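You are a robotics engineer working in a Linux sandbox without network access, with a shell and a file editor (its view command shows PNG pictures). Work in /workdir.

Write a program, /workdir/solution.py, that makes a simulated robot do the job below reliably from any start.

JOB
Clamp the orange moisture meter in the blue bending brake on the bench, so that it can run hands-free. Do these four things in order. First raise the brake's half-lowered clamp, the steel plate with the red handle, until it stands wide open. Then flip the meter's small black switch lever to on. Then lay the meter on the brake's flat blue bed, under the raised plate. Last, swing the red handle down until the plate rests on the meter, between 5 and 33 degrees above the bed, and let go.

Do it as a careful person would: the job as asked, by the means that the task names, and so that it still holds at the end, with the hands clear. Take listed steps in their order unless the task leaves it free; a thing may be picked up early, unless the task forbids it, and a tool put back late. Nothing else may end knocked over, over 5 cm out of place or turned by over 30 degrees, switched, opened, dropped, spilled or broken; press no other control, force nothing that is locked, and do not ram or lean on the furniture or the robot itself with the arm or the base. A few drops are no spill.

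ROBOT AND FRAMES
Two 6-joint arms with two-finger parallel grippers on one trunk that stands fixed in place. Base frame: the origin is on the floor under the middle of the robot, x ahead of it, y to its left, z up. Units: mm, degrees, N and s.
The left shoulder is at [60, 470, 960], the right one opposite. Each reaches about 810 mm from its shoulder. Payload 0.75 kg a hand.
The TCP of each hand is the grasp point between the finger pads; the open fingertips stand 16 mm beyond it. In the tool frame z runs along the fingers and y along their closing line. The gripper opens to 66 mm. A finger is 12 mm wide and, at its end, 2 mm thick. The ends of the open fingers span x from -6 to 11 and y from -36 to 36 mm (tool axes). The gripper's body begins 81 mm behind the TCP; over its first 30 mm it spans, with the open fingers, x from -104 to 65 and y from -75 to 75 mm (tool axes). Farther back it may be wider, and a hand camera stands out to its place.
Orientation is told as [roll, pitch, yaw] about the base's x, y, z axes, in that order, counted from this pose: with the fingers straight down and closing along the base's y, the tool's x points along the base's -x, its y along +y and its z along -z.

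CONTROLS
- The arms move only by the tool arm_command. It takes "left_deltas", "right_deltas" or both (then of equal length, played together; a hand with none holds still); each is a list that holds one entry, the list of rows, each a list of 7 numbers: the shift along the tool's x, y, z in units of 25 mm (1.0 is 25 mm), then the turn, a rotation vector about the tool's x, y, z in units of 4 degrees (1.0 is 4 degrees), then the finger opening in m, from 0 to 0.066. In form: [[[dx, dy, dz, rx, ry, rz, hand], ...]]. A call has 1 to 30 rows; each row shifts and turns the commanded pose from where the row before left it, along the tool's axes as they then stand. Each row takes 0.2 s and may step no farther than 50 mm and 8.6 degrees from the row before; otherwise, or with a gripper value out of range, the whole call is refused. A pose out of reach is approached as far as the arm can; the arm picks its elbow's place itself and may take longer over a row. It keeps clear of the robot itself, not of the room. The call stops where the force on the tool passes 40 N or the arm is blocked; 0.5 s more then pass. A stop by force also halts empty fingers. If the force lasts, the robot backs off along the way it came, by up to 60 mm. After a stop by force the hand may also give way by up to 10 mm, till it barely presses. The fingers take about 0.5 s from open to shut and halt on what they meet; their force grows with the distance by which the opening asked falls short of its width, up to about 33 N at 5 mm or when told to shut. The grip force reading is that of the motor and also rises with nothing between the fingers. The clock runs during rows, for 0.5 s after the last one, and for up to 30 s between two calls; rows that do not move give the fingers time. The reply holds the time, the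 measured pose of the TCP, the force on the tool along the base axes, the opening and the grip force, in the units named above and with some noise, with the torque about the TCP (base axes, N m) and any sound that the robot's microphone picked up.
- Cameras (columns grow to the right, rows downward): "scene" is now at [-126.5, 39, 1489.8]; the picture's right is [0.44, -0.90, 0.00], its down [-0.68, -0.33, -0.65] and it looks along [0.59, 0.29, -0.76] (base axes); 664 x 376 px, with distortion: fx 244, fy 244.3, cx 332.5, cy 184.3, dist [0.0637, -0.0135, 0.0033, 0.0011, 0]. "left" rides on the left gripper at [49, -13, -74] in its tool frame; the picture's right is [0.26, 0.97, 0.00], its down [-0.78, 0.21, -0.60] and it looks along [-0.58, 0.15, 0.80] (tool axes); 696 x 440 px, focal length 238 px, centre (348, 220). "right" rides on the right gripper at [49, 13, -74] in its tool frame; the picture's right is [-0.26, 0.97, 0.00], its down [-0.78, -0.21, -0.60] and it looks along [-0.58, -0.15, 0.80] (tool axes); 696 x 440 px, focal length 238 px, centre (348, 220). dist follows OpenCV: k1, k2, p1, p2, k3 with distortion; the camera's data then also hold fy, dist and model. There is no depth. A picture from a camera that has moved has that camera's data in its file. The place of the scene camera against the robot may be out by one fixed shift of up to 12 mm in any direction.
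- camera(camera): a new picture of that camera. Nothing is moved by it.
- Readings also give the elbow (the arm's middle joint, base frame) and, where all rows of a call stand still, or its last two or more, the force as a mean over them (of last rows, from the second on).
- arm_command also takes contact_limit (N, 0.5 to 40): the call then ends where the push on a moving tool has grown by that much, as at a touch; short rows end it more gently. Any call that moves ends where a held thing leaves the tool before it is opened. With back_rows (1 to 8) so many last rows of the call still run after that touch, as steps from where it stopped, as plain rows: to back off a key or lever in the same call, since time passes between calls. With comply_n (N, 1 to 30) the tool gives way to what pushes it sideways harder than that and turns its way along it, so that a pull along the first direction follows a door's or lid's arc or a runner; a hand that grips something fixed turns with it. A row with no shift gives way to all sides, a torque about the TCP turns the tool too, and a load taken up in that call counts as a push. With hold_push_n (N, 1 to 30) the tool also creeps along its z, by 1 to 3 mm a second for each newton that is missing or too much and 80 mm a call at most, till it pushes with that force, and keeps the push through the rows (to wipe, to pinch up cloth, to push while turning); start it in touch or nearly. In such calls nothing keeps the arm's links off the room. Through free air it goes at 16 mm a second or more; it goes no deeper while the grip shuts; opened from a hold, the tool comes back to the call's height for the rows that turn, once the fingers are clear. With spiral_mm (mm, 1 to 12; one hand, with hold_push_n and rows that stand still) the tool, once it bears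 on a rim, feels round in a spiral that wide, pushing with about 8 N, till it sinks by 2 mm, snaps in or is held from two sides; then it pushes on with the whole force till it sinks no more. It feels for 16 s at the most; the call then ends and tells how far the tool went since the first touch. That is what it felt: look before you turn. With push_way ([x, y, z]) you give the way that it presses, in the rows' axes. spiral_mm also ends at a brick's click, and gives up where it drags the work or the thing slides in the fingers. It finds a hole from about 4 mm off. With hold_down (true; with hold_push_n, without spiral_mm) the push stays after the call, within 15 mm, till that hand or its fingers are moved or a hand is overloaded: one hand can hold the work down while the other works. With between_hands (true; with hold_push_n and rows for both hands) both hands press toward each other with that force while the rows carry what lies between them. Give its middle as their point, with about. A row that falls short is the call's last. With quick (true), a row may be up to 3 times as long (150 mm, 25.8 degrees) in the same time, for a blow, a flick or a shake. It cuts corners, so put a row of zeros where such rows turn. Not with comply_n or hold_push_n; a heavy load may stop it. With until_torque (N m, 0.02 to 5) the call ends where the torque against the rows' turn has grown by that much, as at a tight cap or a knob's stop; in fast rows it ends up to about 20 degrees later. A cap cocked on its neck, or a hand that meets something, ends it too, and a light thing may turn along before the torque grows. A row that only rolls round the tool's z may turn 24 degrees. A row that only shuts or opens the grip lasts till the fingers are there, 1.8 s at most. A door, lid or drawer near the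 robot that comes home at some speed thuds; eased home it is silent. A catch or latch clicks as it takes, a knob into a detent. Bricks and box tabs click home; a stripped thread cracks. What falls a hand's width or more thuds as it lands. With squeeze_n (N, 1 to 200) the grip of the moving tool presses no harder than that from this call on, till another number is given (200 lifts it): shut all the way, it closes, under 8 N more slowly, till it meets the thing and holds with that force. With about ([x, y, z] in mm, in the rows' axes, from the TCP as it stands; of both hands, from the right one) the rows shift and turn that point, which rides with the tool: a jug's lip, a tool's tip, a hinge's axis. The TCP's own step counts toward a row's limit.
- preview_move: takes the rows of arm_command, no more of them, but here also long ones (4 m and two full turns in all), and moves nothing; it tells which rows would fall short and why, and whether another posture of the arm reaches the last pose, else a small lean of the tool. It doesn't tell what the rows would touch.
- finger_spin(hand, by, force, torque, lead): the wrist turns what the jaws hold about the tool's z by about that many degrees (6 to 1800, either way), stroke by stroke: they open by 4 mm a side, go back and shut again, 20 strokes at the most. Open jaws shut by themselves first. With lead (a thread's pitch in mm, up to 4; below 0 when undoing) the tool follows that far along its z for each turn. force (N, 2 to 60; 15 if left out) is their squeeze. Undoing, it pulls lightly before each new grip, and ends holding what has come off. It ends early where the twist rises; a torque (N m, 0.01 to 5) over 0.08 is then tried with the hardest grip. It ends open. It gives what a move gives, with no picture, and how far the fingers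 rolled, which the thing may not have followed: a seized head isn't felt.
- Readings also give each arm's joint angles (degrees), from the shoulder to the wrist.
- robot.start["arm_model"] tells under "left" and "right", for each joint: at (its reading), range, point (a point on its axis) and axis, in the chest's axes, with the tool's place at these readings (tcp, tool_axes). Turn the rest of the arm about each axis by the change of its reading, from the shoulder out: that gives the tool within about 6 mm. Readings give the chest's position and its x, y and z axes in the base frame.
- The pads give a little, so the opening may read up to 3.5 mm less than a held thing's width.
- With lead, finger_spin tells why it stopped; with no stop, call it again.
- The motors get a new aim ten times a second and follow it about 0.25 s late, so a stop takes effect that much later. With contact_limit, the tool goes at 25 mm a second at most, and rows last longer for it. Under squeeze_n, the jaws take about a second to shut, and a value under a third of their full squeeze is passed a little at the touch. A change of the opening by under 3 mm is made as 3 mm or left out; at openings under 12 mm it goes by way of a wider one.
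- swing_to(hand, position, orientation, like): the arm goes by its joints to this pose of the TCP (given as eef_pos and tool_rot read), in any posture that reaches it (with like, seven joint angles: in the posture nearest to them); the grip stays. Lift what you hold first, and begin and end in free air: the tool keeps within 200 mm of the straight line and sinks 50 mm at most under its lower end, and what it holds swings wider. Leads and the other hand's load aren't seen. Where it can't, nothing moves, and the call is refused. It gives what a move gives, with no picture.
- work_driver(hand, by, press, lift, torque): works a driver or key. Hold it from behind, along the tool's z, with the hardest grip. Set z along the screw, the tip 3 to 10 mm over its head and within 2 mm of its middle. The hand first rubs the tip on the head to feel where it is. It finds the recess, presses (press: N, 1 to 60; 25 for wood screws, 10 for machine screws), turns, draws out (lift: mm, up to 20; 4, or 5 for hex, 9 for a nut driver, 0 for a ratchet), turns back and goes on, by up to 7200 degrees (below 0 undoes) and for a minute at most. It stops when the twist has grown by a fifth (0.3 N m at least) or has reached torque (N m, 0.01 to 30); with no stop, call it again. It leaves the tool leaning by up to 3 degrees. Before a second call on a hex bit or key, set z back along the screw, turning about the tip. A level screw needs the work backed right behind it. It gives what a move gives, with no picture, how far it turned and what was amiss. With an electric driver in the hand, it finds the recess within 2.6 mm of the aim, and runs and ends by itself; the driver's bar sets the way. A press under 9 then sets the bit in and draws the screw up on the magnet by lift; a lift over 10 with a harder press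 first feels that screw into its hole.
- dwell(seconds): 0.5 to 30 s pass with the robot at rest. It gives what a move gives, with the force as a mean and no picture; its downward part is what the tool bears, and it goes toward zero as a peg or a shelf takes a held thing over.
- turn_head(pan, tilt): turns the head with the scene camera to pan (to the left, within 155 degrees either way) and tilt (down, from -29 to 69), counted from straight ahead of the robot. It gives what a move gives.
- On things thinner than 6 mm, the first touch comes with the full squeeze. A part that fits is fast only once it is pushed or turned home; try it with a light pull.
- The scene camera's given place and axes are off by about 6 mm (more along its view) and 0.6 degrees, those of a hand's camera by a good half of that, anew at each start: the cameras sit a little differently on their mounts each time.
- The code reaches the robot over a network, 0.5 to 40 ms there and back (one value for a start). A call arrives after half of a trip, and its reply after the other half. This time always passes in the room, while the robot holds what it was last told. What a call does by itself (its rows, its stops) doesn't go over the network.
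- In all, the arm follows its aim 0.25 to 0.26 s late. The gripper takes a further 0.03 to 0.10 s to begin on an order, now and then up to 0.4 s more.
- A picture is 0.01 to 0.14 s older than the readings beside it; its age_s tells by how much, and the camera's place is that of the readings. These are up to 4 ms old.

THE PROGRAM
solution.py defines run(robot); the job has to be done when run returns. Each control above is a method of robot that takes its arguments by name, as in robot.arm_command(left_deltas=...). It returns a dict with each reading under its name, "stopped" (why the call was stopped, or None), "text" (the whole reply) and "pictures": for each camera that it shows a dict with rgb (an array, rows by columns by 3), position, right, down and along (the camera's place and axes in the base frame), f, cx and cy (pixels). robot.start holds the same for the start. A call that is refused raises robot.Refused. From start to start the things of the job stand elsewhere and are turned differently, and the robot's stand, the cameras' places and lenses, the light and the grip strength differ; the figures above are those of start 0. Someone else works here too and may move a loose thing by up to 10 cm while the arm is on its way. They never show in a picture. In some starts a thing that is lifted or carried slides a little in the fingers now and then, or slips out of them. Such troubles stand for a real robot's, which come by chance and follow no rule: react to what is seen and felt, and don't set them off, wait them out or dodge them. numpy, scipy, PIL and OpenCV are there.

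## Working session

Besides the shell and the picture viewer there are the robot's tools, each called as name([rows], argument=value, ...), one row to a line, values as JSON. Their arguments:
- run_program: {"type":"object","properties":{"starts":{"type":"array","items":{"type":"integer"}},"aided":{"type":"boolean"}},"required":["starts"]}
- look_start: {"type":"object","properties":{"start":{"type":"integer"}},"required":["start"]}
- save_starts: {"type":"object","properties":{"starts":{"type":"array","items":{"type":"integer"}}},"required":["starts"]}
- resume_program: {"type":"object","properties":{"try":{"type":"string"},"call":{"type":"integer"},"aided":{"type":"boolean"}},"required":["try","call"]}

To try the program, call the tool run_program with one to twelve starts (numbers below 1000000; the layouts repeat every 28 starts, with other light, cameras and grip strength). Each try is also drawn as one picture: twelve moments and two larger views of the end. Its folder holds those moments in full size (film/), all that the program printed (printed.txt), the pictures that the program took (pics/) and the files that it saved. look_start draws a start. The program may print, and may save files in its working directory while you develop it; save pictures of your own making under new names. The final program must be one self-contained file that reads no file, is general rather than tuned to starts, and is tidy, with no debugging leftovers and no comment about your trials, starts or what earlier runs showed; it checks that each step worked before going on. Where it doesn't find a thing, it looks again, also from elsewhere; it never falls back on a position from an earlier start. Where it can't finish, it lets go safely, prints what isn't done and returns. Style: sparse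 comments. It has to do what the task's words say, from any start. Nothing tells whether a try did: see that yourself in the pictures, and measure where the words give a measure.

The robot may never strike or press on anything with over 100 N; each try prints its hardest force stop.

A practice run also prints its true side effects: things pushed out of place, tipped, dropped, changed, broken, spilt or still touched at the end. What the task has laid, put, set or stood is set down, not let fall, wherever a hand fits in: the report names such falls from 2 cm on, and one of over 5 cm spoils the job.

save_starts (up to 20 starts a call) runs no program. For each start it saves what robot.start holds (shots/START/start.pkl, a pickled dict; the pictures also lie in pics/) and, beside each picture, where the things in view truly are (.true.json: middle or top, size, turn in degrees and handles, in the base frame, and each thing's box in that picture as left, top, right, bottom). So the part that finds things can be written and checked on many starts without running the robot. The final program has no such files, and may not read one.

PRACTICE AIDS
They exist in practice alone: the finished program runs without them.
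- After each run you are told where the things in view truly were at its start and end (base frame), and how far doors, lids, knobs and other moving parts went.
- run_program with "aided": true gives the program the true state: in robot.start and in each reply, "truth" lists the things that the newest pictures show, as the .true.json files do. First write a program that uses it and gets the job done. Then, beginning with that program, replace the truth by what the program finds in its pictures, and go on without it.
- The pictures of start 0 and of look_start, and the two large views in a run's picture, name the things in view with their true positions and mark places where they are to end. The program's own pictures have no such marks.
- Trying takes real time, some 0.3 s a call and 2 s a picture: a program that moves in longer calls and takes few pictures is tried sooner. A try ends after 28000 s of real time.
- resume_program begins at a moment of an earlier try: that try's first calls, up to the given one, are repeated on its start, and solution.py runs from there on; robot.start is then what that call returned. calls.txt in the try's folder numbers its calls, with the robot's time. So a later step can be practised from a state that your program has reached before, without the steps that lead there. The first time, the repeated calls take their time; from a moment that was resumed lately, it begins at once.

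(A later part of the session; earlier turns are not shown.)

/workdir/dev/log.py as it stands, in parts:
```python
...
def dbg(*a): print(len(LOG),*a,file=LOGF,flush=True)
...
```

run_program(starts=[1,2,3,8,9], aided=true)

```text
start 1: the program ran to its end; ended at 329 s after 178 calls; force stops 4, the hardest at 40 N; side effects: none; picture: runs/009_start1/film.png
truly, at the start (base frame, mm): flashing brake clamp middle [570.0, 120.0, 1035.0], turned to 35.0 degrees (shut 0.0, open 85.0); moisture meter power switch middle [376.0, -76.0, 904.0], turned to -0.0 degrees (shut 0.0, open 50.0); moisture meter middle [397.0, -40.0, 874.0], turned -31.0 degrees; flashing brake bed top [570.0, 55.0, 960.0], turned 0.0 degrees; emergency light cord middle [565.0, 363.0, 1117.0]; anchors tilt bin middle [488.0, 217.0, 1321.0], turned to -0.0 degrees (shut 0.0, open 42.0); duct fan wheel middle [577.0, 570.0, 960.0], turned to -0.0 degrees (shut 0.0, open 360.0); barb tees tilt bin middle [612.0, 217.0, 1321.0], turned to -0.0 degrees (shut 0.0, open 42.0); duct fan power switch middle [580.0, 686.0, 907.0], turned to -0.0 degrees (shut 0.0, open 50.0)
truly, at the end (base frame, mm): flashing brake clamp middle [570.0, 108.0, 1016.0], turned to 19.8 degrees (shut 0.0, open 85.0); moisture meter power switch middle [542.0, 28.0, 1004.0], turned to 50.0 degrees (shut 0.0, open 50.0); moisture meter middle [553.0, 54.0, 974.0], turned -24.0 degrees; flashing brake bed top [570.0, 55.0, 960.0], turned 0.0 degrees; anchors tilt bin middle [488.0, 217.0, 1321.0], turned to -0.0 degrees (shut 0.0, open 42.0)
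truly, parts that move: flashing brake clamp turns from 0 (shut) to 85 (open) degrees: 35 at the start, 19.8 to 85 on the way, 19.8 at the end; moisture meter power switch turns from 0 (shut) to 50 (open) degrees: -0 at the start, -0 to 50 on the way, 50 at the end; anchors tilt bin turns from 0 (shut) to 42 (open) degrees: -0 at the start, -0 to -0 on the way, -0 at the end; duct fan wheel turns from 0 (shut) to 360 (open) degrees: -0 at the start, -0 to -0 on the way, -0 at the end; barb tees tilt bin turns from 0 (shut) to 42 (open) degrees: -0 at the start, -0 to -0 on the way, -0 at the end; duct fan power switch turns from 0 (shut) to 50 (open) degrees: -0 at the start, -0 to -0 on the way, -0 at the end; flashing brake apron lever turns from 0 (shut) to 92 (open) degrees: -0 at the start, -0 to -0 on the way, -0 at the end; clamps tilt bin turns from 0 (shut) to 42 (open) degrees: -0 at the start, -0 to -0 on the way, -0 at the end
the meter isn't where it was

start 2: the program ran to its end; ended at 297 s after 161 calls; force stops 1, the hardest at 40 N; side effects: none; picture: runs/009_start2/film.png
truly, at the start (base frame, mm): flashing brake clamp middle [570.0, 170.0, 1035.0], turned to 35.0 degrees (shut 0.0, open 85.0); moisture meter power switch middle [408.0, 36.0, 904.0], turned to -0.0 degrees (shut 0.0, open 50.0); moisture meter middle [394.0, -2.0, 874.0], turned 160.0 degrees; flashing brake bed top [570.0, 105.0, 960.0], turned 0.0 degrees; emergency light cord middle [565.0, 413.0, 1117.0]; anchors tilt bin middle [487.0, 267.0, 1321.0], turned to -0.0 degrees (shut 0.0, open 42.0); duct fan wheel middle [577.0, 620.0, 960.0], turned to -0.0 degrees (shut 0.0, open 360.0); barb tees tilt bin middle [612.0, 267.0, 1321.0],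 turned to -0.0 degrees (shut 0.0, open 42.0)
truly, at the end (base frame, mm): flashing brake clamp middle [570.0, 157.0, 1014.0], turned to 18.6 degrees (shut 0.0, open 85.0); moisture meter power switch middle [514.0, 90.0, 1004.0], turned to 50.0 degrees (shut 0.0, open 50.0); moisture meter middle [539.0, 104.0, 974.0], turned -60.0 degrees; flashing brake bed top [570.0, 105.0, 960.0], turned 0.0 degrees; anchors tilt bin middle [487.0, 267.0, 1321.0], turned to -0.0 degrees (shut 0.0, open 42.0)
truly, parts that move: flashing brake clamp turns from 0 (shut) to 85 (open) degrees: 35 at the start, 18.6 to 85 on the way, 18.6 at the end; moisture meter power switch turns from 0 (shut) to 50 (open) degrees: -0 at the start, -0 to 50 on the way, 50 at the end; anchors tilt bin turns from 0 (shut) to 42 (open) degrees: -0 at the start, -0 to -0 on the way, -0 at the end; duct fan wheel turns from 0 (shut) to 360 (open) degrees: -0 at the start, -0 to -0 on the way, -0 at the end; barb tees tilt bin turns from 0 (shut) to 42 (open) degrees: -0 at the start, -0 to -0 on the way, -0 at the end; flashing brake apron lever turns from 0 (shut) to 92 (open) degrees: -0 at the start, -0 to -0 on the way, -0 at the end; clamps tilt bin turns from 0 (shut) to 42 (open) degrees: -0 at the start, -0 to -0 on the way, -0 at the end; flashing strip leg turns from 0 (shut) to 110 (open) degrees: 0 at the start, 0 to 0 on the way, 0 at the end

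start 3: the program ran to its end; ended at 311 s after 165 calls; force stops 0; side effects: none; picture: runs/009_start3/film.png
truly, at the start (base frame, mm): flashing brake clamp middle [570.0, 170.0, 1035.0], turned to 35.0 degrees (shut 0.0, open 85.0); moisture meter power switch middle [340.0, 3.0, 904.0], turned to -0.0 degrees (shut 0.0, open 50.0); moisture meter middle [380.0, 2.0, 874.0], turned -91.0 degrees; flashing brake bed top [570.0, 105.0, 960.0], turned 0.0 degrees; emergency light cord middle [565.0, 413.0, 1117.0]; anchors tilt bin middle [487.0, 267.0, 1321.0], turned to -0.0 degrees (shut 0.0, open 42.0); duct fan wheel middle [577.0, 620.0, 960.0], turned to -0.0 degrees (shut 0.0, open 360.0); barb tees tilt bin middle [612.0, 267.0, 1321.0], turned to -0.0 degrees (shut 0.0, open 42.0)
truly, at the end (base frame, mm): flashing brake clamp middle [570.0, 157.0, 1014.0], turned to 18.7 degrees (shut 0.0, open 85.0); moisture meter power switch middle [513.0, 90.0, 1004.0], turned to 50.0 degrees (shut 0.0, open 50.0); moisture meter middle [537.0, 104.0, 974.0], turned -60.0 degrees; anchors tilt bin middle [487.0, 267.0, 1321.0], turned to -0.0 degrees (shut 0.0, open 42.0)
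truly, parts that move: flashing brake clamp turns from 0 (shut) to 85 (open) degrees: 35 at the start, 18.7 to 85 on the way, 18.7 at the end; moisture meter power switch turns from 0 (shut) to 50 (open) degrees: -0 at the start, -0 to 50 on the way, 50 at the end; anchors tilt bin turns from 0 (shut) to 42 (open) degrees: -0 at the start, -0 to -0 on the way, -0 at the end; duct fan wheel turns from 0 (shut) to 360 (open) degrees: -0 at the start, -0 to -0 on the way, -0 at the end; barb tees tilt bin turns from 0 (shut) to 42 (open) degrees: -0 at the start, -0 to -0 on the way, -0 at the end; flashing brake apron lever turns from 0 (shut) to 92 (open) degrees: -0 at the start, -0 to -0 on the way, -0 at the end; clamps tilt bin turns from 0 (shut) to 42 (open) degrees: -0 at the start, -0 to -0 on the way, -0 at the end; flashing strip leg turns from 0 (shut) to 110 (open) degrees: 0 at the start, 0 to 0 on the way, 0 at the end
the meter isn't where it was

start 8: the program ran to its end; ended at 431 s after 232 calls; force stops 1, the hardest at 40 N; side effects: none; picture: runs/009_start8/film.png
truly, at the start (base frame, mm): flashing brake clamp middle [570.0, 170.0, 1035.0], turned to 35.0 degrees (shut 0.0, open 85.0); moisture meter power switch middle [457.0, -23.0, 904.0], turned to -0.0 degrees (shut 0.0, open 50.0); moisture meter middle [417.0, -18.0, 874.0], turned 83.0 degrees; flashing brake bed top [570.0, 105.0, 960.0], turned 0.0 degrees; emergency light cord middle [565.0, 413.0, 1117.0]; anchors tilt bin middle [487.0, 267.0, 1321.0], turned to -0.0 degrees (shut 0.0, open 42.0); duct fan wheel middle [577.0, 620.0, 960.0], turned to -0.0 degrees (shut 0.0, open 360.0); barb tees tilt bin middle [612.0, 267.0, 1321.0], turned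 to -0.0 degrees (shut 0.0, open 42.0)
truly, at the end (base frame, mm): flashing brake clamp middle [570.0, 157.0, 1013.0], turned to 17.8 degrees (shut 0.0, open 85.0); moisture meter power switch middle [503.0, 87.0, 1004.0], turned to 50.0 degrees (shut 0.0, open 50.0); moisture meter middle [527.0, 101.0, 974.0], turned -60.0 degrees; flashing brake bed top [570.0, 105.0, 960.0], turned 0.0 degrees; anchors tilt bin middle [487.0, 267.0, 1321.0], turned to -0.0 degrees (shut 0.0, open 42.0)
truly, parts that move: flashing brake clamp turns from 0 (shut) to 85 (open) degrees: 35 at the start, 17.8 to 85 on the way, 17.8 at the end; moisture meter power switch turns from 0 (shut) to 50 (open) degrees: -0 at the start, -0 to 50 on the way, 50 at the end; anchors tilt bin turns from 0 (shut) to 42 (open) degrees: -0 at the start, -0 to -0 on the way, -0 at the end; duct fan wheel turns from 0 (shut) to 360 (open) degrees: -0 at the start, -0 to -0 on the way, -0 at the end; barb tees tilt bin turns from 0 (shut) to 42 (open) degrees: -0 at the start, -0 to -0 on the way, -0 at the end; flashing brake apron lever turns from 0 (shut) to 92 (open) degrees: -0 at the start, -0 to -0 on the way, -0 at the end; clamps tilt bin turns from 0 (shut) to 42 (open) degrees: -0 at the start, -0 to -0 on the way, -0 at the end; flashing strip leg turns from 0 (shut) to 110 (open) degrees: 0 at the start, 0 to 0 on the way, 0 at the end
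the meter isn't where it was
the meter isn't where it was
the meter isn't where it was

start 9: the program crashed; ended at 360 s after 183 calls; force stops 4, the hardest at 42 N; side effects: meter on the floor; picture: runs/009_start9/film.png
truly, at the start (base frame, mm): flashing brake clamp middle [570.0, 170.0, 1035.0], turned to 35.0 degrees (shut 0.0, open 85.0); moisture meter power switch middle [372.0, -36.0, 904.0], turned to -0.0 degrees (shut 0.0, open 50.0); moisture meter middle [379.0, 4.0, 874.0], turned -9.0 degrees; flashing brake bed top [570.0, 105.0, 960.0], turned 0.0 degrees; emergency light cord middle [565.0, 413.0, 1117.0]; anchors tilt bin middle [487.0, 267.0, 1321.0], turned to -0.0 degrees (shut 0.0, open 42.0); duct fan wheel middle [577.0, 620.0, 960.0], turned to -0.0 degrees (shut 0.0, open 360.0); barb tees tilt bin middle [612.0, 267.0, 1321.0], turned to -0.0 degrees (shut 0.0, open 42.0)
truly, at the end (base frame, mm): flashing brake clamp middle [570.0, 151.0, 988.0], turned to 0.0 degrees (shut 0.0, open 85.0); moisture meter middle [723.0, -186.0, 14.0], turned -79.0 degrees; flashing brake bed top [570.0, 105.0, 960.0], turned 0.0 degrees; anchors tilt bin middle [487.0, 267.0, 1321.0], turned to -0.0 degrees (shut 0.0, open 42.0)
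truly, parts that move: flashing brake clamp turns from 0 (shut) to 85 (open) degrees: 35 at the start, 0 to 85 on the way, 0 at the end; moisture meter power switch turns from 0 (shut) to 50 (open) degrees: -0 at the start, -0 to 50 on the way, 48.8 at the end; anchors tilt bin turns from 0 (shut) to 42 (open) degrees: -0 at the start, -0 to -0 on the way, -0 at the end; duct fan wheel turns from 0 (shut) to 360 (open) degrees: -0 at the start, -0 to -0 on the way, -0 at the end; barb tees tilt bin turns from 0 (shut) to 42 (open) degrees: -0 at the start, -0 to -0 on the way, -0 at the end; flashing brake apron lever turns from 0 (shut) to 92 (open) degrees: -0 at the start, -0 to -0 on the way, -0 at the end; clamps tilt bin turns from 0 (shut) to 42 (open) degrees: -0 at the start, -0 to -0 on the way, -0 at the end; flashing strip leg turns from 0 (shut) to 110 (open) degrees: 0 at the start, 0 to 0 on the way, 0 at the end
the meter slipped out of the fingers
Traceback (most recent call last):
  File "solution.py", line 1353, in run
    try: _run(robot)
         ~~~~^^^^^^^
  File "solution.py", line 1300, in run
    job.lower_clamp()
    ~~~~~~~~~~~~~~~^^
  File "solution.py", line 1174, in lower_clamp
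    raise Trouble("the plate doesn't rest on the meter")
<run_path>.Trouble: the plate doesn't rest on the meter
```

```bash
cd /workdir; cat > dev/s.sh <<'E'
#!/bin/bash
# usage: s.sh RUNDIR [from] [to]  : compact log
awk -v a=${2:-0} -v b=${3:-9999} '$1>=a && $1<=b' /workdir/runs/$1/dbg.txt | sed -e 's/stopped in row/STOP/; s/(.* hand): the force on the tool passed its limit at/F/; s/(the readings are.*//; s/ lever None//; s/TRUE a85.0 //; s/ TRUE sw/ sw/; s/cl 0\/0.00 //; s/  */ /g' | cut -c1-230
E
chmod +x dev/s.sh; dev/s.sh 009_start9 0 200 | grep -v '^[0-9]* [lr] n.*o 65.9 *$' | tail -120
```

```text
72 r n 6 t 146.5 at [352.7 -32.5 904.6] F [ -9 -10 4] o 65.6 
73 r n 2 t 147.4 at [353.3 -31.1 906.8] F [-11 -10 1] o 65.6 
74 LOOK r [ 4.2 3. -1.3 -1.2 -0.2 1.2] br 57/0.69 me 143/0.65 di 67/0.76 a84.8 (-223.4,-228.1,0.0|13.9) tcp [ 2.7 -27.8 43.6] t54 lever 25 TRUE (-219.3,-225.3,0.0|15.0) tilt0 sw25
75 r n 3 t 148.7 at [355.7 -32. 903.5] F [4 6 1] o 65.6 
76 r n 2 t 149.7 at [355.2 -33. 901.5] F [ 9 6 -2] o 65.6 
77 r n 2 t 150.6 at [355.4 -33.1 901.1] F [11 8 -4] o 65.6 
78 r n 2 t 151.5 at [356.8 -31.9 904. ] F [ 1 -1 -8] o 65.6 
79 LOOK r [-0.1 -0. 1.2 0. 0.3 -0.2] br 56/0.62 me 116/0.74 di 66/0.81 a84.8 (-224.1,-227.2,0.0|13.6) tcp [ 1.6 -32.3 43.3] t55 lever 22 TRUE (-219.3,-225.3,0.0|15.0) tilt0 sw25
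80 r n 8 t 153.8 at [350.4 -11. 880.3] F [ -9 -10 4] o 65.6 
81 r n 5 t 155.5 at [351.7 -9.5 880.7] F [-8 -8 3] o 55.6 
82 LOOK r [ 0.2 -0.5 -2. 0.8 -0.1 -0.2] br 27/0.66 me 121/0.58 di 87/0.55 a84.8 (-221.3,-227.5,0.0|13.6) tcp [-0.3 -8.8 16.8] t56 lever 23 TRUE (-217.3,-224.3,0.0|15.0) tilt0 sw25
83 r n 4 t 157.1 at [349.7 -8.5 884.4] F [ 0 -2 -11] o 55.6 
84 LOOK r held [-1.2 0.8 1.2 -0.2 0.5 -0.2] br 37/0.66 me 121/0.60 di 87/0.53 a84.8 (-223.7,-226.5,5.5|14.5) tcp [-0.3 -8.9 16.8] t56 lever 23 TRUE (-219.2,-223.2,4.0|16.0) tilt1 sw25
85 r n 11 t 159.3 at [360.4 -7.1 932.2] F [-3 -2 0] o 0.0 STOP 6 (right hand): the held thing left the tool; the commanded pose is now the stopped in row 6 (right hand)=the held thing left the tool; the commanded pose is now the m
85 !! carry Trouble('the meter slipped out of the fingers')
86 r n 5 t 161.2 at [360.5 -7. 932.3] F [-3 -3 0] o 65.6 
87 r n 9 t 163.6 at [366.8 -54.3 978.9] F [11 11 -4] o 65.6 
88 r n 23 t 168.7 at [ 197.2 -426.3 1159.3] F [3 4 5] o 65.6 
88 == find_meter
89 SURVEY True a84.8 (-213.2,-222.0,0.0|10.6) TRUE (-213.6,-221.4,0.0|12.0) tilt0 sw25
89 == carry right g-10 t55 c+1 (-20.0,-136.0,100.0|-30.0)
89 == take right g-10 t55 c+1
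90 r n 24 t 176.3 at [369.3 -67.7 927.7] F [-10 -9 2] o 65.6 
91 LOOK r [-0.2 -1.5 1.4 -0.1 0.1 0.6] br 62/0.67 me 108/0.67 di 51/0.86 a84.8 (-216.8,-224.0,0.0|10.6) tcp [ 0.4 -72.9 67.2] t55 lever 19 TRUE (-213.6,-221.4,0.0|12.0) tilt0 sw25
92 r n 7 t 178.4 at [360.9 -28.1 907.2] F [-10 -11 3] o 65.6 
93 LOOK r [ 3.4 2.8 -0.6 -1.2 0.4 0.7] br 60/0.65 me 141/0.64 di 67/0.84 a84.8 (-214.5,-223.8,0.0|11.4) tcp [ 1.6 -28.8 44.7] t54 lever 25 TRUE (-213.6,-221.4,0.0|12.0) tilt0 sw25
94 r n 8 t 180.7 at [359.9 -6.5 880.7] F [-6 -9 5] o 65.6 
95 r n 5 t 182.5 at [360.1 -5.3 880.9] F [-7 -8 4] o 55.6 
96 LOOK r [-1. -1.4 -0.8 1. -0.3 -0.4] br 36/0.63 me 122/0.53 di 86/0.61 a84.8 (-213.7,-224.1,0.0|11.3) tcp [-0.3 -9. 18.1] t56 lever 23 TRUE (-211.8,-220.4,0.0|11.0) tilt0 sw25
97 r n 3 t 183.8 at [359.8 -6.2 881.9] F [-1 -1 -6] o 55.6 
98 LOOK r held [-0.2 0.8 -0.4 -0.2 0.3 0.2] br 31/0.63 me 124/0.58 di 87/0.60 a84.8 (-213.2,-224.0,1.6|11.4) tcp [-0.4 -9. 18.2] t55 lever 23 TRUE (-210.6,-220.4,0.0|12.0) tilt1 sw25
99 r n 12 t 186.9 at [376.3 1. 950.1] F [ 3 -1 -10] o 55.6 
100 LOOK r held [ 1.1 2.7 -2.8 -2. 0.7 0.9] br 160/0.72 me 128/0.45 di 89/0.90 a84.8 (-194.2,-214.7,66.9|0.2) tcp [-0. -8.6 18.3] t53 lever 26 TRUE (-194.0,-213.5,62.0|0.0) tilt3 sw25
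101 r n 15 t 190.7 at [406.5 22.7 988.6] F [-2 -3 2] o 56.2 STOP 15 F 40 N (the readin stopped in row 15 (right hand)=the force on the tool passed its limit at 40 N 
102 LOOK r held [ 0.3 0.8 -2.3 -1.6 -0.4 -0.1] br 151/0.84 me 114/0.59 di 84/0.84 a84.8 (-163.0,-194.4,105.1|-5.4) tcp [ -1. -10.3 18.5] t56 lever 23 TRUE (-162.7,-194.5,98.0|-6.0) tilt5 sw25
103 r n 22 t 192.5 at [409.2 28.2 998.1] F [5 6 1] o 57.6 STOP 6 F 42 N (the reading stopped in row 6 (right hand)=the force on the tool passed its limit at 42 N 
104 LOOK r held [-0. 0.9 -0.4 -0.1 -0.2 -0.2] br 165/0.91 me 96/0.58 di 75/0.60 a84.8 (-162.5,-192.6,117.3|-6.7) tcp [-1.5 -9.2 16.8] t67 lever 19 TRUE (-160.8,-190.5,93.0|-7.0) tilt16 sw25
105 r n 30 t 199.6 at [ 454.4 100. 1047. ] F [-33 -6 10] o 64.4 
106 r n 29 t 205.9 at [ 545.2 85. 1010.5] F [-4 -6 1] o 56.8 
107 LOOK r held [ 2.1 -3.2 -6.3 -1.9 0.9 -0.5] br 268/0.71 cl 60/0.59 me 156/0.56 di 100/0.08 a84.7 (-162.5,-192.6,117.3|-6.7) tcp [127.8 50. 57.5] t57 NOMETER TRUE (-27.8,-150.3,96.0|-36.0) tilt160 sw25
108 r n 5 t 208.3 at [ 545.8 83.4 1004.7] F [28 28 3] o 56.8 
109 LOOK r held [-0.1 0.8 0.3 -0.1 -0. -0.2] br 261/0.73 cl 61/0.64 me 156/0.63 di 104/0.01 a84.1 (-162.5,-192.6,117.3|-6.7) tcp [125.8 52.1 58.5] t58 NOMETER TRUE (-28.7,-148.3,96.0|-35.0) tilt160 sw25
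110 r n 20 t 213.7 at [ 543.9 87.4 1003.4] F [18 18 8] o 56.6 
111 LOOK r [ 0.3 0.1 0. 0.2 -0.3 -0.2] br 291/0.69 cl 66/0.62 me 140/0.35 di 72/0.00 a83.7 (-20.0,-136.0,100.0|-30.0) tcp [-3.4 -7. 41.5] t58 NOMETER TRUE (-30.6,-144.4,96.0|-34.0) tilt160 sw25
111 == let_go right
112 r n 5 t 215.6 at [542.8 86.8 994.6] F [15 15 4] o 66.0 
113 r n 25 t 221.2 at [ 512.5 34.6 1043.2] F [18 19 2] o 66.0 
114 LOOK r [-1. 1.9 1.4 0.2 0. 0.1] br 414/0.70 cl 88/0.67 me 100/0.46 di 47/0.00 a83.1 (-20.0,-136.0,100.0|-30.0) tcp [ -6.7 -67.5 82.7] t58 NOMETER TRUE (-28.6,-146.4,96.0|-34.0) tilt160 sw25
114 == swing 19.0
115 r n 29 t 230.1 at [ 198.7 -425.6 1148.8] F [4 5 8] o 66.0 
116 l n 30 t 236.7 at [ 383.1 212.2 1089.1] F [-6 13 -5] o 65.6 
117 l n 3 t 237.8 at [ 404.5 227.5 1095.1] F [-8 12 -4] o 65.6 
118 LOOK l [ 6.2 -0.7 5.1 -2.4 -2.7 1.6] br 199/0.62 cl 210/0.60 me 68/0.12 di 21/0.03 a84.7 (-20.0,-136.0,100.0|-30.0) tcp [-188.2 48.5 138.3] t52 NOMETER TRUE (-28.6,-146.4,96.0|-34.0) tilt160 sw25
119 l n 6 t 239.9 at [ 442.7 235.8 1083.6] F [ 1 -4 7] o 65.6 
120 l n 2 t 240.8 at [ 442.2 237.1 1081. ] F [ 4 -3 6] o 65.6 
121 l n 2 t 241.8 at [ 441.4 237. 1079.4] F [ 5 -5 3] o 65.6 
122 l n 2 t 242.7 at [ 441.1 234.5 1082.4] F [-2 3 -7] o 65.6 
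123 LOOK l [ 0.1 -0.5 0.1 0.5 0.2 -0.1] br 206/0.66 cl 217/0.53 me 75/0.12 di 23/0.03 a83.8 (-20.0,-136.0,100.0|-30.0) tcp [-165.2 69.7 120.6] t49 NOMETER TRUE (-28.6,-146.4,96.0|-34.0) tilt160 sw25
124 l n 3 t 244.1 at [ 453.9 243.1 1078.3] F [ 0 -2 5] o 65.6 
125 l n 5 t 245.8 at [ 454.2 243.4 1077.1] F [-2 0 4] o 43.6 
126 l n 6 t 247.6 at [ 480.5 250. 1070.9] F [-7 6 0] o 43.6 
127 l n 5 t 249.3 at [ 480.5 249.6 1068.5] F [-8 8 0] o 12.4 
128 l n 27 t 255.2 at [ 482.7 162.2 1040.9] F [-1 10 0] o 11.8 
129 l n 2 t 256.1 at [ 482.9 159.6 1037.4] F [-1 11 0] o 11.6 
130 l n 2 t 257.1 at [ 483. 156.6 1033.5] F [-3 14 -1] o 11.6 
131 l n 2 t 258.0 at [ 483.1 154.1 1030. ] F [-2 13 -1] o 11.6 
132 l n 2 t 258.9 at [ 483.5 152.2 1026.3] F [-2 13 0] o 11.6 
133 l n 2 t 259.9 at [ 483.4 150. 1022.6] F [-3 14 0] o 11.4 
134 l n 2 t 260.8 at [ 483.3 147.2 1016. ] F [ 5 8 -4] o 11.4 
135 l n 2 t 261.7 at [ 483.1 145.1 1009.7] F [ 2 12 -4] o 11.6 heard=click, thud
136 l n 2 t 262.6 at [ 483.2 144.9 1009.5] F [ 1 11 -2] o 11.4 heard=thud
137 l n 1 t 263.4 at [ 483.4 144.9 1009.4] F [-2 5 -1] o 11.4 
138 l n 5 t 265.5 at [ 483.3 144.8 1009.4] F [ 2 -1 1] o 44.4 
139 l n 7 t 267.4 at [ 429.2 122.2 1014.3] F [ 0 2 -10] o 44.4 
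140 l n 5 t 270.0 at [ 429. 122.3 1014.1] F [ 0 2 -1] o 66.0 
141 LOOK l [ 0.3 1.8 2.1 -0.8 0.4 -0.4] br 358/0.70 cl 286/0.51 me 47/0.01 di 36/0.00 a0.7 (-20.0,-136.0,100.0|-30.0) tcp [-121.4 -31.7 54.3] t49 NOMETER TRUE a0.0 TRUE (146.6,-422.2,-860.0|-79.0) tilt0 sw24
142 l n 30 t 277.1 at [ 227.9 286.6 1051.9] F [ 7 -7 4] o 66.0 
143 l n 15 t 280.6 at [ 199.9 400. 1154.4] F [ -5 -1 -12] o 66.0 
144 SURVEY False a0.1 (-20.0,-136.0,100.0|-30.0) TRUE a0.0 TRUE (146.6,-422.2,-860.0|-79.0) tilt0
144 == swing 19.0
145 l n 30 t 289.2 at [ 395.4 119.5 1032.9] F [-7 17 -1] o 66.0 
146 l n 2 t 290.1 at [ 401.2 109.5 1032.2] F [-6 16 -1] o 66.0 
147 LOOK l [-0.5 -0.6 -1.2 0.1 -0.2 -0. ] br 340/0.73 cl 291/0.50 me 50/0.01 di 31/0.00 a0.1 (-20.0,-136.0,100.0|-30.0) tcp [-138.8 -59.1 69.1] t50 NOMETER TRUE a0.0 TRUE (146.6,-422.2,-860.0|-79.0) tilt0
148 l n 6 t 292.1 at [ 449.7 140.1 1026.5] F [ 8 -16 -1] o 66.0 
149 l n 3 t 293.2 at [ 440.7 127.1 1025.9] F [-8 16 0] o 66.0 
150 LOOK l [ 0.4 0.4 -0.1 -0.1 0. 0. ] br 357/0.73 cl 270/0.58 me 44/0.01 di 37/0.00 a0.4 (-20.0,-136.0,100.0|-30.0) tcp [-112.8 -22.9 64. ] t49 NOMETER TRUE a0.0 TRUE (146.6,-422.2,-860.0|-79.0) tilt0
151 l n 3 t 294.7 at [ 455.2 133.9 1022.1] F [-9 14 2] o 66.0 
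152 l n 5 t 296.4 at [ 455.7 133.6 1021.9] F [-9 13 1] o 44.0 
153 l n 5 t 298.1 at [ 481.3 145.1 1014.9] F [-11 14 0] o 44.0 
154 l n 5 t 299.8 at [ 481.5 145.2 1014.9] F [-10 12 1] o 12.0 
155 l n 11 t 301.9 at [ 481.2 145.4 1015. ] F [ 4 3 -1] o 13.6 STOP 8 F 40 N (the readings stopped in row 8 (left hand)=the force on the tool passed its limit at 40 N 
156 l n 1 t 302.6 at [ 481. 145.3 1015.2] F [12 -2 -7] o 13.0 
157 l n 5 t 304.4 at [ 477.4 145.2 1015.1] F [ 4 -6 -4] o 44.0 
158 l n 7 t 306.3 at [ 419.1 127.4 1037.3] F [ 8 -15 -4] o 44.0 
159 l n 5 t 308.9 at [ 418.9 127.7 1036.7] F [0 3 0] o 66.0 
160 LOOK l [-0.3 0.2 0.2 -0. 0.1 -0.1] br 363/0.71 cl 256/0.56 me 36/0.00 di 31/0.03 a0.2 (-20.0,-136.0,100.0|-30.0) tcp [-132.5 -33.8 74.9] t47 NOMETER TRUE a0.0 TRUE (146.6,-422.2,-860.0|-79.0) tilt0
161 l n 30 t 315.9 at [ 191.6 276. 1154. ] F [-1 0 -8] o 66.0 
162 l n 18 t 320.0 at [ 195.3 401.5 1155.1] F [ 6 -5 10] o 66.0 
163 SURVEY False a-0.3 (-20.0,-136.0,100.0|-30.0) TRUE a0.0 TRUE (146.6,-422.2,-860.0|-79.0) tilt0
163 == swing 19.0
164 l n 30 t 328.5 at [ 401.7 112. 1050.9] F [-6 16 -2] o 66.0 
165 l n 1 t 329.3 at [ 402.2 111.4 1051.1] F [-7 17 -1] o 66.0 
166 LOOK l [-0.4 -0.3 0.1 -0. -0.1 0.1] br 334/0.73 cl 261/0.53 me 43/0.01 di 29/0.00 a0.0 (-20.0,-136.0,100.0|-30.0) tcp [-139. -56.7 89.3] t50 NOMETER TRUE a0.0 TRUE (146.6,-422.2,-860.0|-79.0) tilt0
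167 l n 6 t 331.3 at [ 442.2 121.6 1037.8] F [ 0 -4 5] o 66.0 
168 l n 3 t 332.4 at [ 439.7 126.9 1025.2] F [ 0 -4 6] o 66.0 
169 LOOK l [ 0.6 0. -0.2 -0. 0. 0. ] br 359/0.74 cl 271/0.55 me 45/0.01 di 37/0.00 a0.4 (-20.0,-136.0,100.0|-30.0) tcp [-113.1 -23.8 63. ] t49 NOMETER TRUE a0.0 TRUE (146.6,-422.2,-860.0|-79.0) tilt0
170 l n 3 t 333.8 at [ 456.2 133.5 1025.4] F [-9 15 0] o 66.0 
171 l n 2 t 334.9 at [ 455. 133.4 1020.1] F [ 5 -8 1] o 66.0 
172 l n 5 t 336.6 at [ 454.8 133.4 1019.7] F [ 5 -8 1] o 44.0 
173 l n 5 t 338.1 at [ 480.4 144.1 1013.1] F [-7 12 0] o 44.0 
174 l n 5 t 340.0 at [ 480.5 144.6 1013.1] F [-7 8 3] o 12.4 
175 l n 11 t 342.6 at [ 480.2 144.9 1012.9] F [ 1 8 -2] o 14.4 STOP 11 F 40 N (the reading stopped in row 11 (left hand)=the force on the tool passed its limit at 40 N 
176 l n 1 t 343.3 at [ 480.3 144.8 1012.9] F [ 3 -1 1] o 14.0 
177 l n 5 t 345.1 at [ 480.2 145.4 1013. ] F [ 2 -2 0] o 44.0 
178 l n 7 t 347.0 at [ 425.7 127.3 1022.2] F [ 9 -17 -3] o 44.0 
179 l n 5 t 349.1 at [ 425.6 127.5 1022. ] F [ 1 -1 0] o 66.0 
180 LOOK l [-0.1 0.1 1.7 0.1 0.3 -0.3] br 349/0.70 cl 257/0.57 me 40/0.01 di 33/0.04 a0.7 (-20.0,-136.0,100.0|-30.0) tcp [-126.4 -30.6 61.7] t46 NOMETER TRUE a0.0 TRUE (146.6,-422.2,-860.0|-79.0) tilt0
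181 l n 30 t 356.2 at [ 208.5 262.8 1128.5] F [ 5 -10 7] o 66.0 
182 l n 17 t 360.1 at [ 196.2 403.3 1153.8] F [ 5 -6 10] o 66.0 
183 SURVEY False a-0.1 (-20.0,-136.0,100.0|-30.0) TRUE a0.0 TRUE (146.6,-422.2,-860.0|-79.0) tilt0
```

```bash
cd /workdir && dev/s.sh 009_start1 | grep -v '^[0-9]* [lr] n.*o 6[56].[0-9] *$' | sed -e 's/\[[^]]*\] br/br/' | cut -c1-190
```

```text
0 == find_meter
1 SURVEY True a34.7 (-177.7,-229.4,0.0|-32.0) TRUE a35.0 TRUE (-176.3,-230.6,0.0|-31.0) tilt0 sw-25
1 == swing 85.0
6 LOOK l br 325/0.73 cl 273/0.58 me 53/0.44 di 40/0.80 a35.2 (-177.8,-232.0,0.0|-30.5) tcp [-75.4 135. 217.1] t47 TRUE a35.0 TRUE (-176.3,-230.6,0.0|-31.0) tilt0 sw-25
9 LOOK l br 312/0.71 cl 241/0.54 me 22/0.40 di 12/0.81 a34.7 (-177.8,-232.0,0.0|-30.5) tcp [-44.7 169.9 202.9] t46 NOMETER TRUE a35.0 TRUE (-176.3,-230.6,0.0|-31.0) tilt0 sw-25
11 l n 5 t 27.3 at [ 451. 119. 1063.3] F [-6 8 0] o 44.0 
12 l n 5 t 28.9 at [ 474.6 128. 1058.2] F [-9 12 0] o 44.0 
13 l n 5 t 30.6 at [ 474.9 127.8 1058. ] F [-11 16 0] o 12.4 
14 l n 21 t 35.3 at [ 478.4 201. 1070.1] F [ 18 -19 1] o 12.3 
15 l n 1 t 36.0 at [ 478.9 204.8 1069.1] F [ 17 -18 -1] o 12.3 
16 l n 1 t 36.7 at [ 478.7 205.8 1068.8] F [ 18 -19 0] o 12.4 
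17 l n 1 t 37.4 at [ 478.7 205.5 1068.8] F [-6 13 -6] o 12.4 
18 l n 5 t 39.5 at [ 478.8 205.6 1068.7] F [-1 1 0] o 44.4 
19 l n 7 t 41.5 at [ 426.3 180.7 1086.4] F [ 3 -1 -8] o 44.4 
21 LOOK l br 298/0.79 cl 214/0.51 me 0/0.00 di 0/0.00 a82.1 (-177.8,-232.0,0.0|-30.5) tcp [-85.3 214.1 225.5] t50 NOMETER TRUE (-176.3,-230.6,0.0|-31.0) tilt0 sw-25
24 SURVEY True a84.8 (-178.0,-229.6,0.0|-31.7) TRUE (-176.3,-230.6,0.0|-31.0) tilt0 sw-25
24 == carry right g-2 t15 c-1 (-230.0,-225.0,0.0|15.0)
24 == take right g-2 t15 c-1
26 LOOK r br 462/0.75 cl 100/0.40 me 111/0.64 di 43/0.94 a84.9 (-175.8,-230.6,0.0|-30.9) tcp [ 1.5 -31.2 97.6] t15 lever -27 TRUE (-176.3,-230.6,0.0|-31.0) tilt0 sw-25
28 LOOK r br 478/0.59 cl 32/0.20 me 130/0.61 di 56/0.84 a84.9 (-176.8,-231.8,0.0|-31.0) tcp [ 0.7 -8.9 46.5] t15 TRUE (-176.3,-230.6,0.0|-31.0) tilt0 sw-25
32 r n 5 t 68.3 at [387.3 -53.2 883. ] F [-1 0 6] o 55.5 
33 LOOK r br 258/0.63 me 87/0.59 di 64/0.73 a84.9 (-180.2,-234.6,0.0|-31.2) tcp [-0.2 -1. 20.3] t15 TRUE (-177.3,-230.6,0.0|-31.0) tilt0 sw-25
34 r n 4 t 69.8 at [384.8 -55. 888. ] F [-13 -16 -3] o 55.5 
35 LOOK r held br 223/0.64 me 87/0.59 di 64/0.78 a84.9 (-179.3,-232.3,6.1|-31.5) tcp [-0.2 -0.7 19.6] t15 TRUE (-176.3,-229.6,3.0|-31.0) tilt1 sw-25
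36 r n 10 t 72.5 at [366.7 -67.9 883. ] F [13 15 1] o 55.5 
37 LOOK r held br 184/0.70 me 92/0.48 di 65/0.79 a84.9 (-198.8,-248.4,-0.2|-9.5) tcp [-0.3 -0.4 19.7] t14 TRUE (-195.0,-243.4,0.0|-9.0) tilt0 sw-25
38 r n 10 t 75.2 at [335.9 -49.4 892.5] F [-13 -18 -3] o 55.5 
39 LOOK r held br 6/0.87 me 91/0.43 di 65/0.84 a84.9 (-229.6,-227.5,10.3|14.1) tcp [-0.3 -0.3 19.6] t14 TRUE (-225.3,-222.3,10.0|15.0) tilt1 sw-25
40 r n 2 t 76.2 at [336.1 -46.1 892.4] F [-12 -16 -1] o 55.5 
41 LOOK r held br 12/0.71 me 90/0.45 di 65/0.83 a84.9 (-229.2,-224.2,10.2|14.9) tcp [-0.3 -0.3 19.7] t14 TRUE (-224.2,-219.2,10.0|16.0) tilt1 sw-25
42 r n 4 t 77.7 at [333.4 -44.1 883.4] F [1 3 5] o 55.5 
43 LOOK r br 4/0.78 me 88/0.53 di 64/0.65 a84.9 (-231.2,-221.4,0.0|16.2) tcp [-0.3 -0.8 19.9] t14 TRUE (-227.2,-217.2,0.0|16.0) tilt1 sw-25
43 == let_go right
46 LOOK r br 64/0.69 me 122/0.69 di 48/0.94 a84.9 (-230.2,-220.3,0.0|15.5) tcp [ -2.1 -17. 87.7] t15 lever -25 TRUE (-227.2,-218.2,0.0|16.0) tilt0 sw-25
46 == flip left g22 t-30 c-1 g-15 t50 c+1
46 == take left g22 t-30 c-1
50 LOOK l br 82/0.78 me 110/0.78 di 64/0.89 a84.9 (-227.5,-218.3,0.0|16.2) tcp [14.5 67.3 83.8] t-30 lever -23 TRUE (-227.2,-218.2,0.0|16.0) tilt0 sw-25
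55 LOOK l br 0/0.00 me 146/0.70 di 89/0.69 a84.9 (-227.9,-219.0,0.0|16.0) tcp [ 0.2 35.6 42.5] t-31 lever -13 TRUE (-227.2,-218.2,0.0|16.0) tilt0 sw-25
57 l n 5 t 105.7 at [332. -20.2 882.6] F [-6 9 3] o 55.6 
58 LOOK l br 0/0.00 me 120/0.64 di 93/0.47 a84.9 (-227.9,-219.0,0.0|16.0) tcp [ 0.1 20.7 20. ] t-30 NOMETER TRUE (-226.2,-219.2,0.0|16.0) tilt0 sw-25
59 l n 1 t 106.8 at [332.2 -20.6 882.6] F [ 2 0 10] o 55.6 
61 LOOK r br 111/0.54 me 64/0.55 di 30/0.84 a84.9 (-225.7,-214.0,0.0|17.7) tcp [ 2.7 -141.4 107.6] t51 TRUE (-226.2,-219.2,0.0|16.0) tilt0 sw-25
64 LOOK r br 65/0.41 me 76/0.64 di 42/0.59 a84.9 (-225.2,-213.3,0.0|18.0) tcp [ 3.5 -91. 70.9] t50 TRUE (-226.2,-219.2,0.0|16.0) tilt0 sw-25
65 r n 5 t 116.8 at [ 373.2 -120.1 933.7] F [-10 -5 2] o 0.0 
66 r n 5 t 118.3 at [ 362.9 -103.6 918.2] F [4 0 6] o 0.0 
67 r n 11 t 121.0 at [364.9 -79.8 912.3] F [ -4 -18 1] o 0.0 
68 r n 2 t 121.9 at [359.4 -69.8 916.3] F [ -8 -16 2] o 0.0 heard=click
69 r n 12 t 124.8 at [ 375. -141.2 937.3] F [-1 1 -9] o 0.0 
71 LOOK r br 16/0.43 me 72/0.58 di 39/0.53 a84.9 (-228.0,-213.7,0.0|17.3) tcp [ 5.9 -112.4 75. ] t50 lever 16 TRUE (-229.2,-220.2,0.0|16.0) tilt0 sw25
72 LOOK r br 16/0.39 me 75/0.59 di 38/0.52 a84.9 (-228.8,-213.6,0.0|17.4) tcp [ 6.1 -112.3 74.7] t50 lever 16 TRUE (-229.2,-220.2,0.0|16.0) tilt0 sw25
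74 LOOK r br 72/0.43 me 77/0.66 di 41/0.63 a84.9 (-226.9,-210.8,0.0|17.8) tcp [ -0.6 -92.1 71.7] t50 lever 12 TRUE (-229.2,-220.2,0.0|16.0) tilt0 sw25
75 r n 5 t 130.5 at [ 365.7 -119.4 934.6] F [10 6 -6] o 0.0 
76 r n 5 t 132.0 at [ 357.3 -101.4 917.3] F [-11 -9 3] o 0.0 
77 r n 2 t 132.9 at [ 361.1 -100.7 916.1] F [-14 -7 2] o 0.0 
78 r n 11 t 135.6 at [355.2 -74.6 916.3] F [-12 -24 4] o 0.0 
79 r n 2 t 136.5 at [357.6 -73. 916.3] F [-11 -29 5] o 0.0 
80 r n 2 t 137.4 at [360. -71.1 916.3] F [-12 -32 6] o 0.0 
81 r n 2 t 138.4 at [361.3 -69.9 916.1] F [-10 -32 7] o 0.0 
82 r n 2 t 139.3 at [362.1 -69.1 916.2] F [-10 -36 6] o 0.0 
83 r n 2 t 140.4 at [364.1 -68.1 916.5] F [ 0 -1 0] o 0.0 STOP 2 F 40 N (the reading stopped in row 2 (right hand)=the force on the tool passed its limit at 40 N 
84 r n 12 t 143.4 at [ 369.6 -136.4 956.5] F [ -2 1 -10] o 0.0 
86 LOOK r br 93/0.46 me 74/0.63 di 35/0.76 a84.9 (-217.1,-205.1,0.0|20.6) tcp [ -19.1 -114.6 94.7] t51 lever 15 TRUE (-219.0,-212.2,0.0|18.0) tilt0 sw25
87 LOOK r br 93/0.48 me 71/0.60 di 36/0.77 a84.9 (-216.3,-205.0,0.0|21.1) tcp [ -19.8 -114.6 94.4] t51 lever 12 TRUE (-219.0,-212.2,0.0|18.0) tilt0 sw25
87 !! flip Trouble("the meter isn't where it was")
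92 == find_meter
93 SURVEY True a84.7 (-218.8,-211.4,0.0|16.1) TRUE (-217.1,-211.2,0.0|17.0) tilt0 sw25
93 == flip left g36 t-30 c-1 g-15 t50 c+1
93 == take left g36 t-30 c-1
96 LOOK l br 120/0.76 me 86/0.79 di 59/0.92 a84.7 (-218.1,-210.9,0.0|16.8) tcp [ 8.5 76.6 98.7] t-30 lever 24 TRUE (-217.1,-211.2,0.0|17.0) tilt0 sw25
99 LOOK l br 39/0.61 me 136/0.68 di 88/0.75 a84.7 (-218.2,-210.4,0.0|16.1) tcp [ 1.1 48.4 44.8] t-31 TRUE (-217.1,-211.2,0.0|17.0) tilt0 sw25
101 l n 5 t 182.5 at [336.9 2.4 880.1] F [-3 4 4] o 55.5 
102 LOOK l br 3/0.57 me 100/0.73 di 83/0.50 a84.7 (-218.2,-210.4,0.0|16.1) tcp [-0.7 35.6 17.5] t-30 NOMETER TRUE (-217.1,-211.2,0.0|17.0) tilt0 sw25
103 l n 1 t 183.5 at [337.6 1.3 879.7] F [ 3 -2 12] o 55.5 
105 LOOK r br 98/0.52 me 66/0.63 di 30/0.87 a84.7 (-212.9,-206.4,0.0|19.8) tcp [ -15.9 -131.3 104.8] t50 lever 17 TRUE (-216.1,-212.2,0.0|17.0) tilt0 sw25
107 LOOK r br 80/0.48 me 83/0.68 di 39/0.71 a84.7 (-214.1,-206.0,0.0|20.7) tcp [ 1.2 -92.9 70.8] t50 lever 15 TRUE (-216.1,-212.2,0.0|17.0) tilt0 sw25
108 r n 5 t 192.6 at [ 385.5 -113.2 933.5] F [-6 -4 2] o 0.0 
109 r n 5 t 194.2 at [373.3 -95.7 914.8] F [4 1 7] o 0.0 
110 r n 2 t 195.1 at [376.9 -93.9 916.6] F [-12 -10 2] o 0.0 
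111 r n 11 t 197.8 at [369. -67.3 918.9] F [-14 -24 4] o 0.0 
112 r n 2 t 198.7 at [370.8 -66.3 919. ] F [-14 -28 5] o 0.0 
113 r n 2 t 199.6 at [371.8 -65.2 919.2] F [-12 -29 5] o 0.0 
114 r n 2 t 200.5 at [373.2 -64.2 918.8] F [-12 -33 6] o 0.0 
115 r n 2 t 201.4 at [374.5 -62.9 919.3] F [-11 -35 6] o 0.0 
116 r n 2 t 202.6 at [376.4 -62. 919.4] F [-2 -2 -1] o 0.0 STOP 2 F 40 N (the reading stopped in row 2 (right hand)=the force on the tool passed its limit at 40 N 
117 r n 12 t 205.5 at [ 389.4 -131.9 937.8] F [-2 0 -9] o 0.0 
119 LOOK r br 67/0.39 me 70/0.62 di 34/0.69 a84.7 (-211.2,-199.4,0.0|23.7) tcp [ -14.6 -113.3 77.2] t49 lever 21 TRUE (-207.9,-206.1,0.0|19.0) tilt0 sw25
120 == let_go left
123 LOOK l br 91/0.72 me 87/0.80 di 63/0.93 a84.7 (-202.1,-202.6,0.0|14.0) tcp [ 0.3 75.9 89.8] t-30 lever 25 TRUE (-201.4,-202.3,0.0|14.0) tilt0 sw25
123 == carry right g-10 t44 c+1 (-20.0,-136.0,100.0|-25.0)
123 == take right g-10 t44 c+1
127 LOOK r br 91/0.42 me 117/0.81 di 57/0.88 a84.7 (-196.4,-196.8,0.0|20.2) tcp [-10.9 -67.9 73.4] t43 lever 22 TRUE (-201.4,-202.3,0.0|14.0) tilt0 sw25
130 LOOK r br 93/0.41 me 148/0.71 di 73/0.79 a84.7 (-190.1,-196.0,0.0|20.6) tcp [ -4.2 -26.3 44.7] t44 lever 25 TRUE (-201.4,-202.3,0.0|14.0) tilt0 sw25
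132 LOOK r br 106/0.38 me 146/0.68 di 72/0.80 a84.7 (-190.9,-196.1,0.0|20.1) tcp [ 0.3 -28. 44.7] t44 lever 25 TRUE (-201.4,-202.3,0.0|14.0) tilt0 sw25
135 r n 5 t 243.0 at [378.7 -27. 882. ] F [5 3 5] o 55.5 
136 LOOK r br 61/0.38 me 140/0.61 di 93/0.59 a84.7 (-190.9,-196.5,0.0|19.9) tcp [ -0.2 -10.7 19. ] t44 lever 26 TRUE (-202.4,-202.3,0.0|14.0) tilt0 sw25
137 r n 8 t 245.2 at [364.1 -33.6 882.5] F [15 13 -1] o 55.5 
138 LOOK r held br 57/0.36 me 142/0.59 di 93/0.59 a84.7 (-204.2,-202.0,0.9|14.0) tcp [ -0.2 -10.7 19.1] t44 lever 25 TRUE (-215.1,-208.4,0.0|8.0) tilt1 sw25
139 r n 17 t 249.3 at [362.3 -74.9 957. ] F [14 13 -6] o 55.5 
140 LOOK r held br 157/0.43 me 144/0.70 di 93/0.57 a84.7 (-204.1,-243.4,75.0|4.1) tcp [ 0.2 -10.6 19.2] t44 lever 25 TRUE (-216.1,-249.5,73.0|-1.0) tilt1 sw25
141 r n 16 t 253.2 at [390. -58.7 997.9] F [-12 -13 -4] o 55.5 
142 LOOK r held br 175/0.71 me 145/0.58 di 94/0.82 a84.7 (-187.6,-234.1,120.4|-12.4) tcp [ 0.2 -10.5 18.8] t43 lever 26 TRUE (-186.4,-234.4,116.0|-12.0) tilt1 sw25
143 r n 26 t 259.1 at [456.9 -10.2 999.4] F [-12 -10 -2] o 55.5 
144 LOOK r held br 170/0.80 me 144/0.76 di 94/0.60 a84.7 (-104.6,-178.3,115.5|-18.1) tcp [ 0.2 -10.6 19.1] t43 lever 25 TRUE (-105.0,-179.2,113.0|-18.0) tilt1 sw25
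145 r n 30 t 265.8 at [ 528. 27. 1000.2] F [-28 -23 -9] o 55.5 
146 r n 11 t 268.5 at [540. 33. 998.6] F [-28 -25 -8] o 55.5 
147 LOOK r held br 239/0.72 cl 43/0.53 me 144/0.86 di 94/0.59 a84.6 (-21.7,-136.6,117.0|-24.8) tcp [ 0.2 -10.6 18.9] t43 lever 24 TRUE (-21.7,-137.9,114.0|-25.0) tilt2 sw25
148 r n 5 t 270.2 at [ 540.8 34.5 1001.4] F [ 0 -1 1] o 55.5 
149 LOOK r held br 242/0.72 cl 45/0.53 me 144/0.87 di 94/0.61 a84.6 (-20.2,-134.1,120.0|-25.2) tcp [ 0.2 -10.6 18.9] t43 lever 25 TRUE (-20.7,-134.9,118.0|-25.0) tilt1 sw25
150 r n 22 t 272.0 at [541.7 35.4 985.5] F [8 9 2] o 55.5 STOP 6 F 40 N (the reading stopped in row 6 (right hand)=the force on the tool passed its limit at 40 N 
151 LOOK r br 210/0.61 cl 33/0.47 me 143/0.83 di 93/0.55 a84.6 (-18.5,-133.7,100.0|-25.0) tcp [ 0.3 -10.7 20.3] t44 lever 25 TRUE (-19.7,-133.9,102.0|-25.0) tilt0 sw25
151 == let_go right
153 r n 22 t 275.4 at [541.9 30.2 997.6] F [-24 -21 -7] o 66.0 STOP 5 F 40 N (the reading stopped in row 5 (right hand)=the force on the tool passed its limit at 40 N 
154 LOOK r br 265/0.73 cl 43/0.50 me 161/0.86 di 79/0.78 a84.5 (-19.4,-134.9,100.0|-25.0) tcp [ 1.3 -14.7 36. ] t44 lever 25 TRUE (-19.7,-134.9,100.0|-25.0) tilt0 sw25
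154 == swing 19.0
159 LOOK l br 213/0.72 cl 209/0.63 me 62/0.37 di 21/0.59 a84.5 (-19.4,-134.9,100.0|-25.0) tcp [-190. 55.9 145.6] t46 NOMETER TRUE (-19.6,-136.9,100.0|-24.0) tilt0 sw25
163 LOOK l br 206/0.72 cl 216/0.53 me 69/0.28 di 24/0.60 a83.5 (-19.4,-134.9,100.0|-25.0) tcp [-158.5 85. 120.1] t45 NOMETER TRUE (-19.6,-136.9,100.0|-24.0) tilt0 sw25
166 l n 5 t 300.0 at [ 451.3 193. 1079.6] F [-4 8 2] o 44.0 
167 l n 5 t 301.5 at [ 475. 204.3 1068.7] F [-10 10 0] o 44.0 
168 l n 5 t 303.3 at [ 475.7 204. 1069.6] F [-10 12 0] o 12.4 
169 l n 29 t 309.6 at [ 474. 108.8 1043.4] F [-12 18 3] o 12.3 
170 l n 2 t 310.5 at [ 474.2 108.6 1043.2] F [-15 20 4] o 12.4 
171 l n 1 t 311.2 at [ 474.1 108.7 1043.3] F [-5 4 -1] o 12.3 
172 l n 5 t 313.3 at [ 474. 108.7 1043.6] F [-3 5 -1] o 44.3 
173 l n 7 t 315.2 at [ 421.8 86.4 1053.3] F [ 8 -15 -3] o 44.3 
175 LOOK l br 318/0.70 cl 268/0.57 me 14/0.59 di 0/0.00 a20.0 (-19.4,-134.9,100.0|-25.0) tcp [-131.2 -10.8 91.3] t41 NOMETER TRUE a19.8 TRUE (-19.6,-136.9,100.0|-24.0) tilt0 sw25
178 SURVEY False a18.9 (-19.4,-134.9,100.0|-25.0) TRUE a19.8 TRUE (-19.6,-136.9,100.0|-24.0) tilt0 sw25
```

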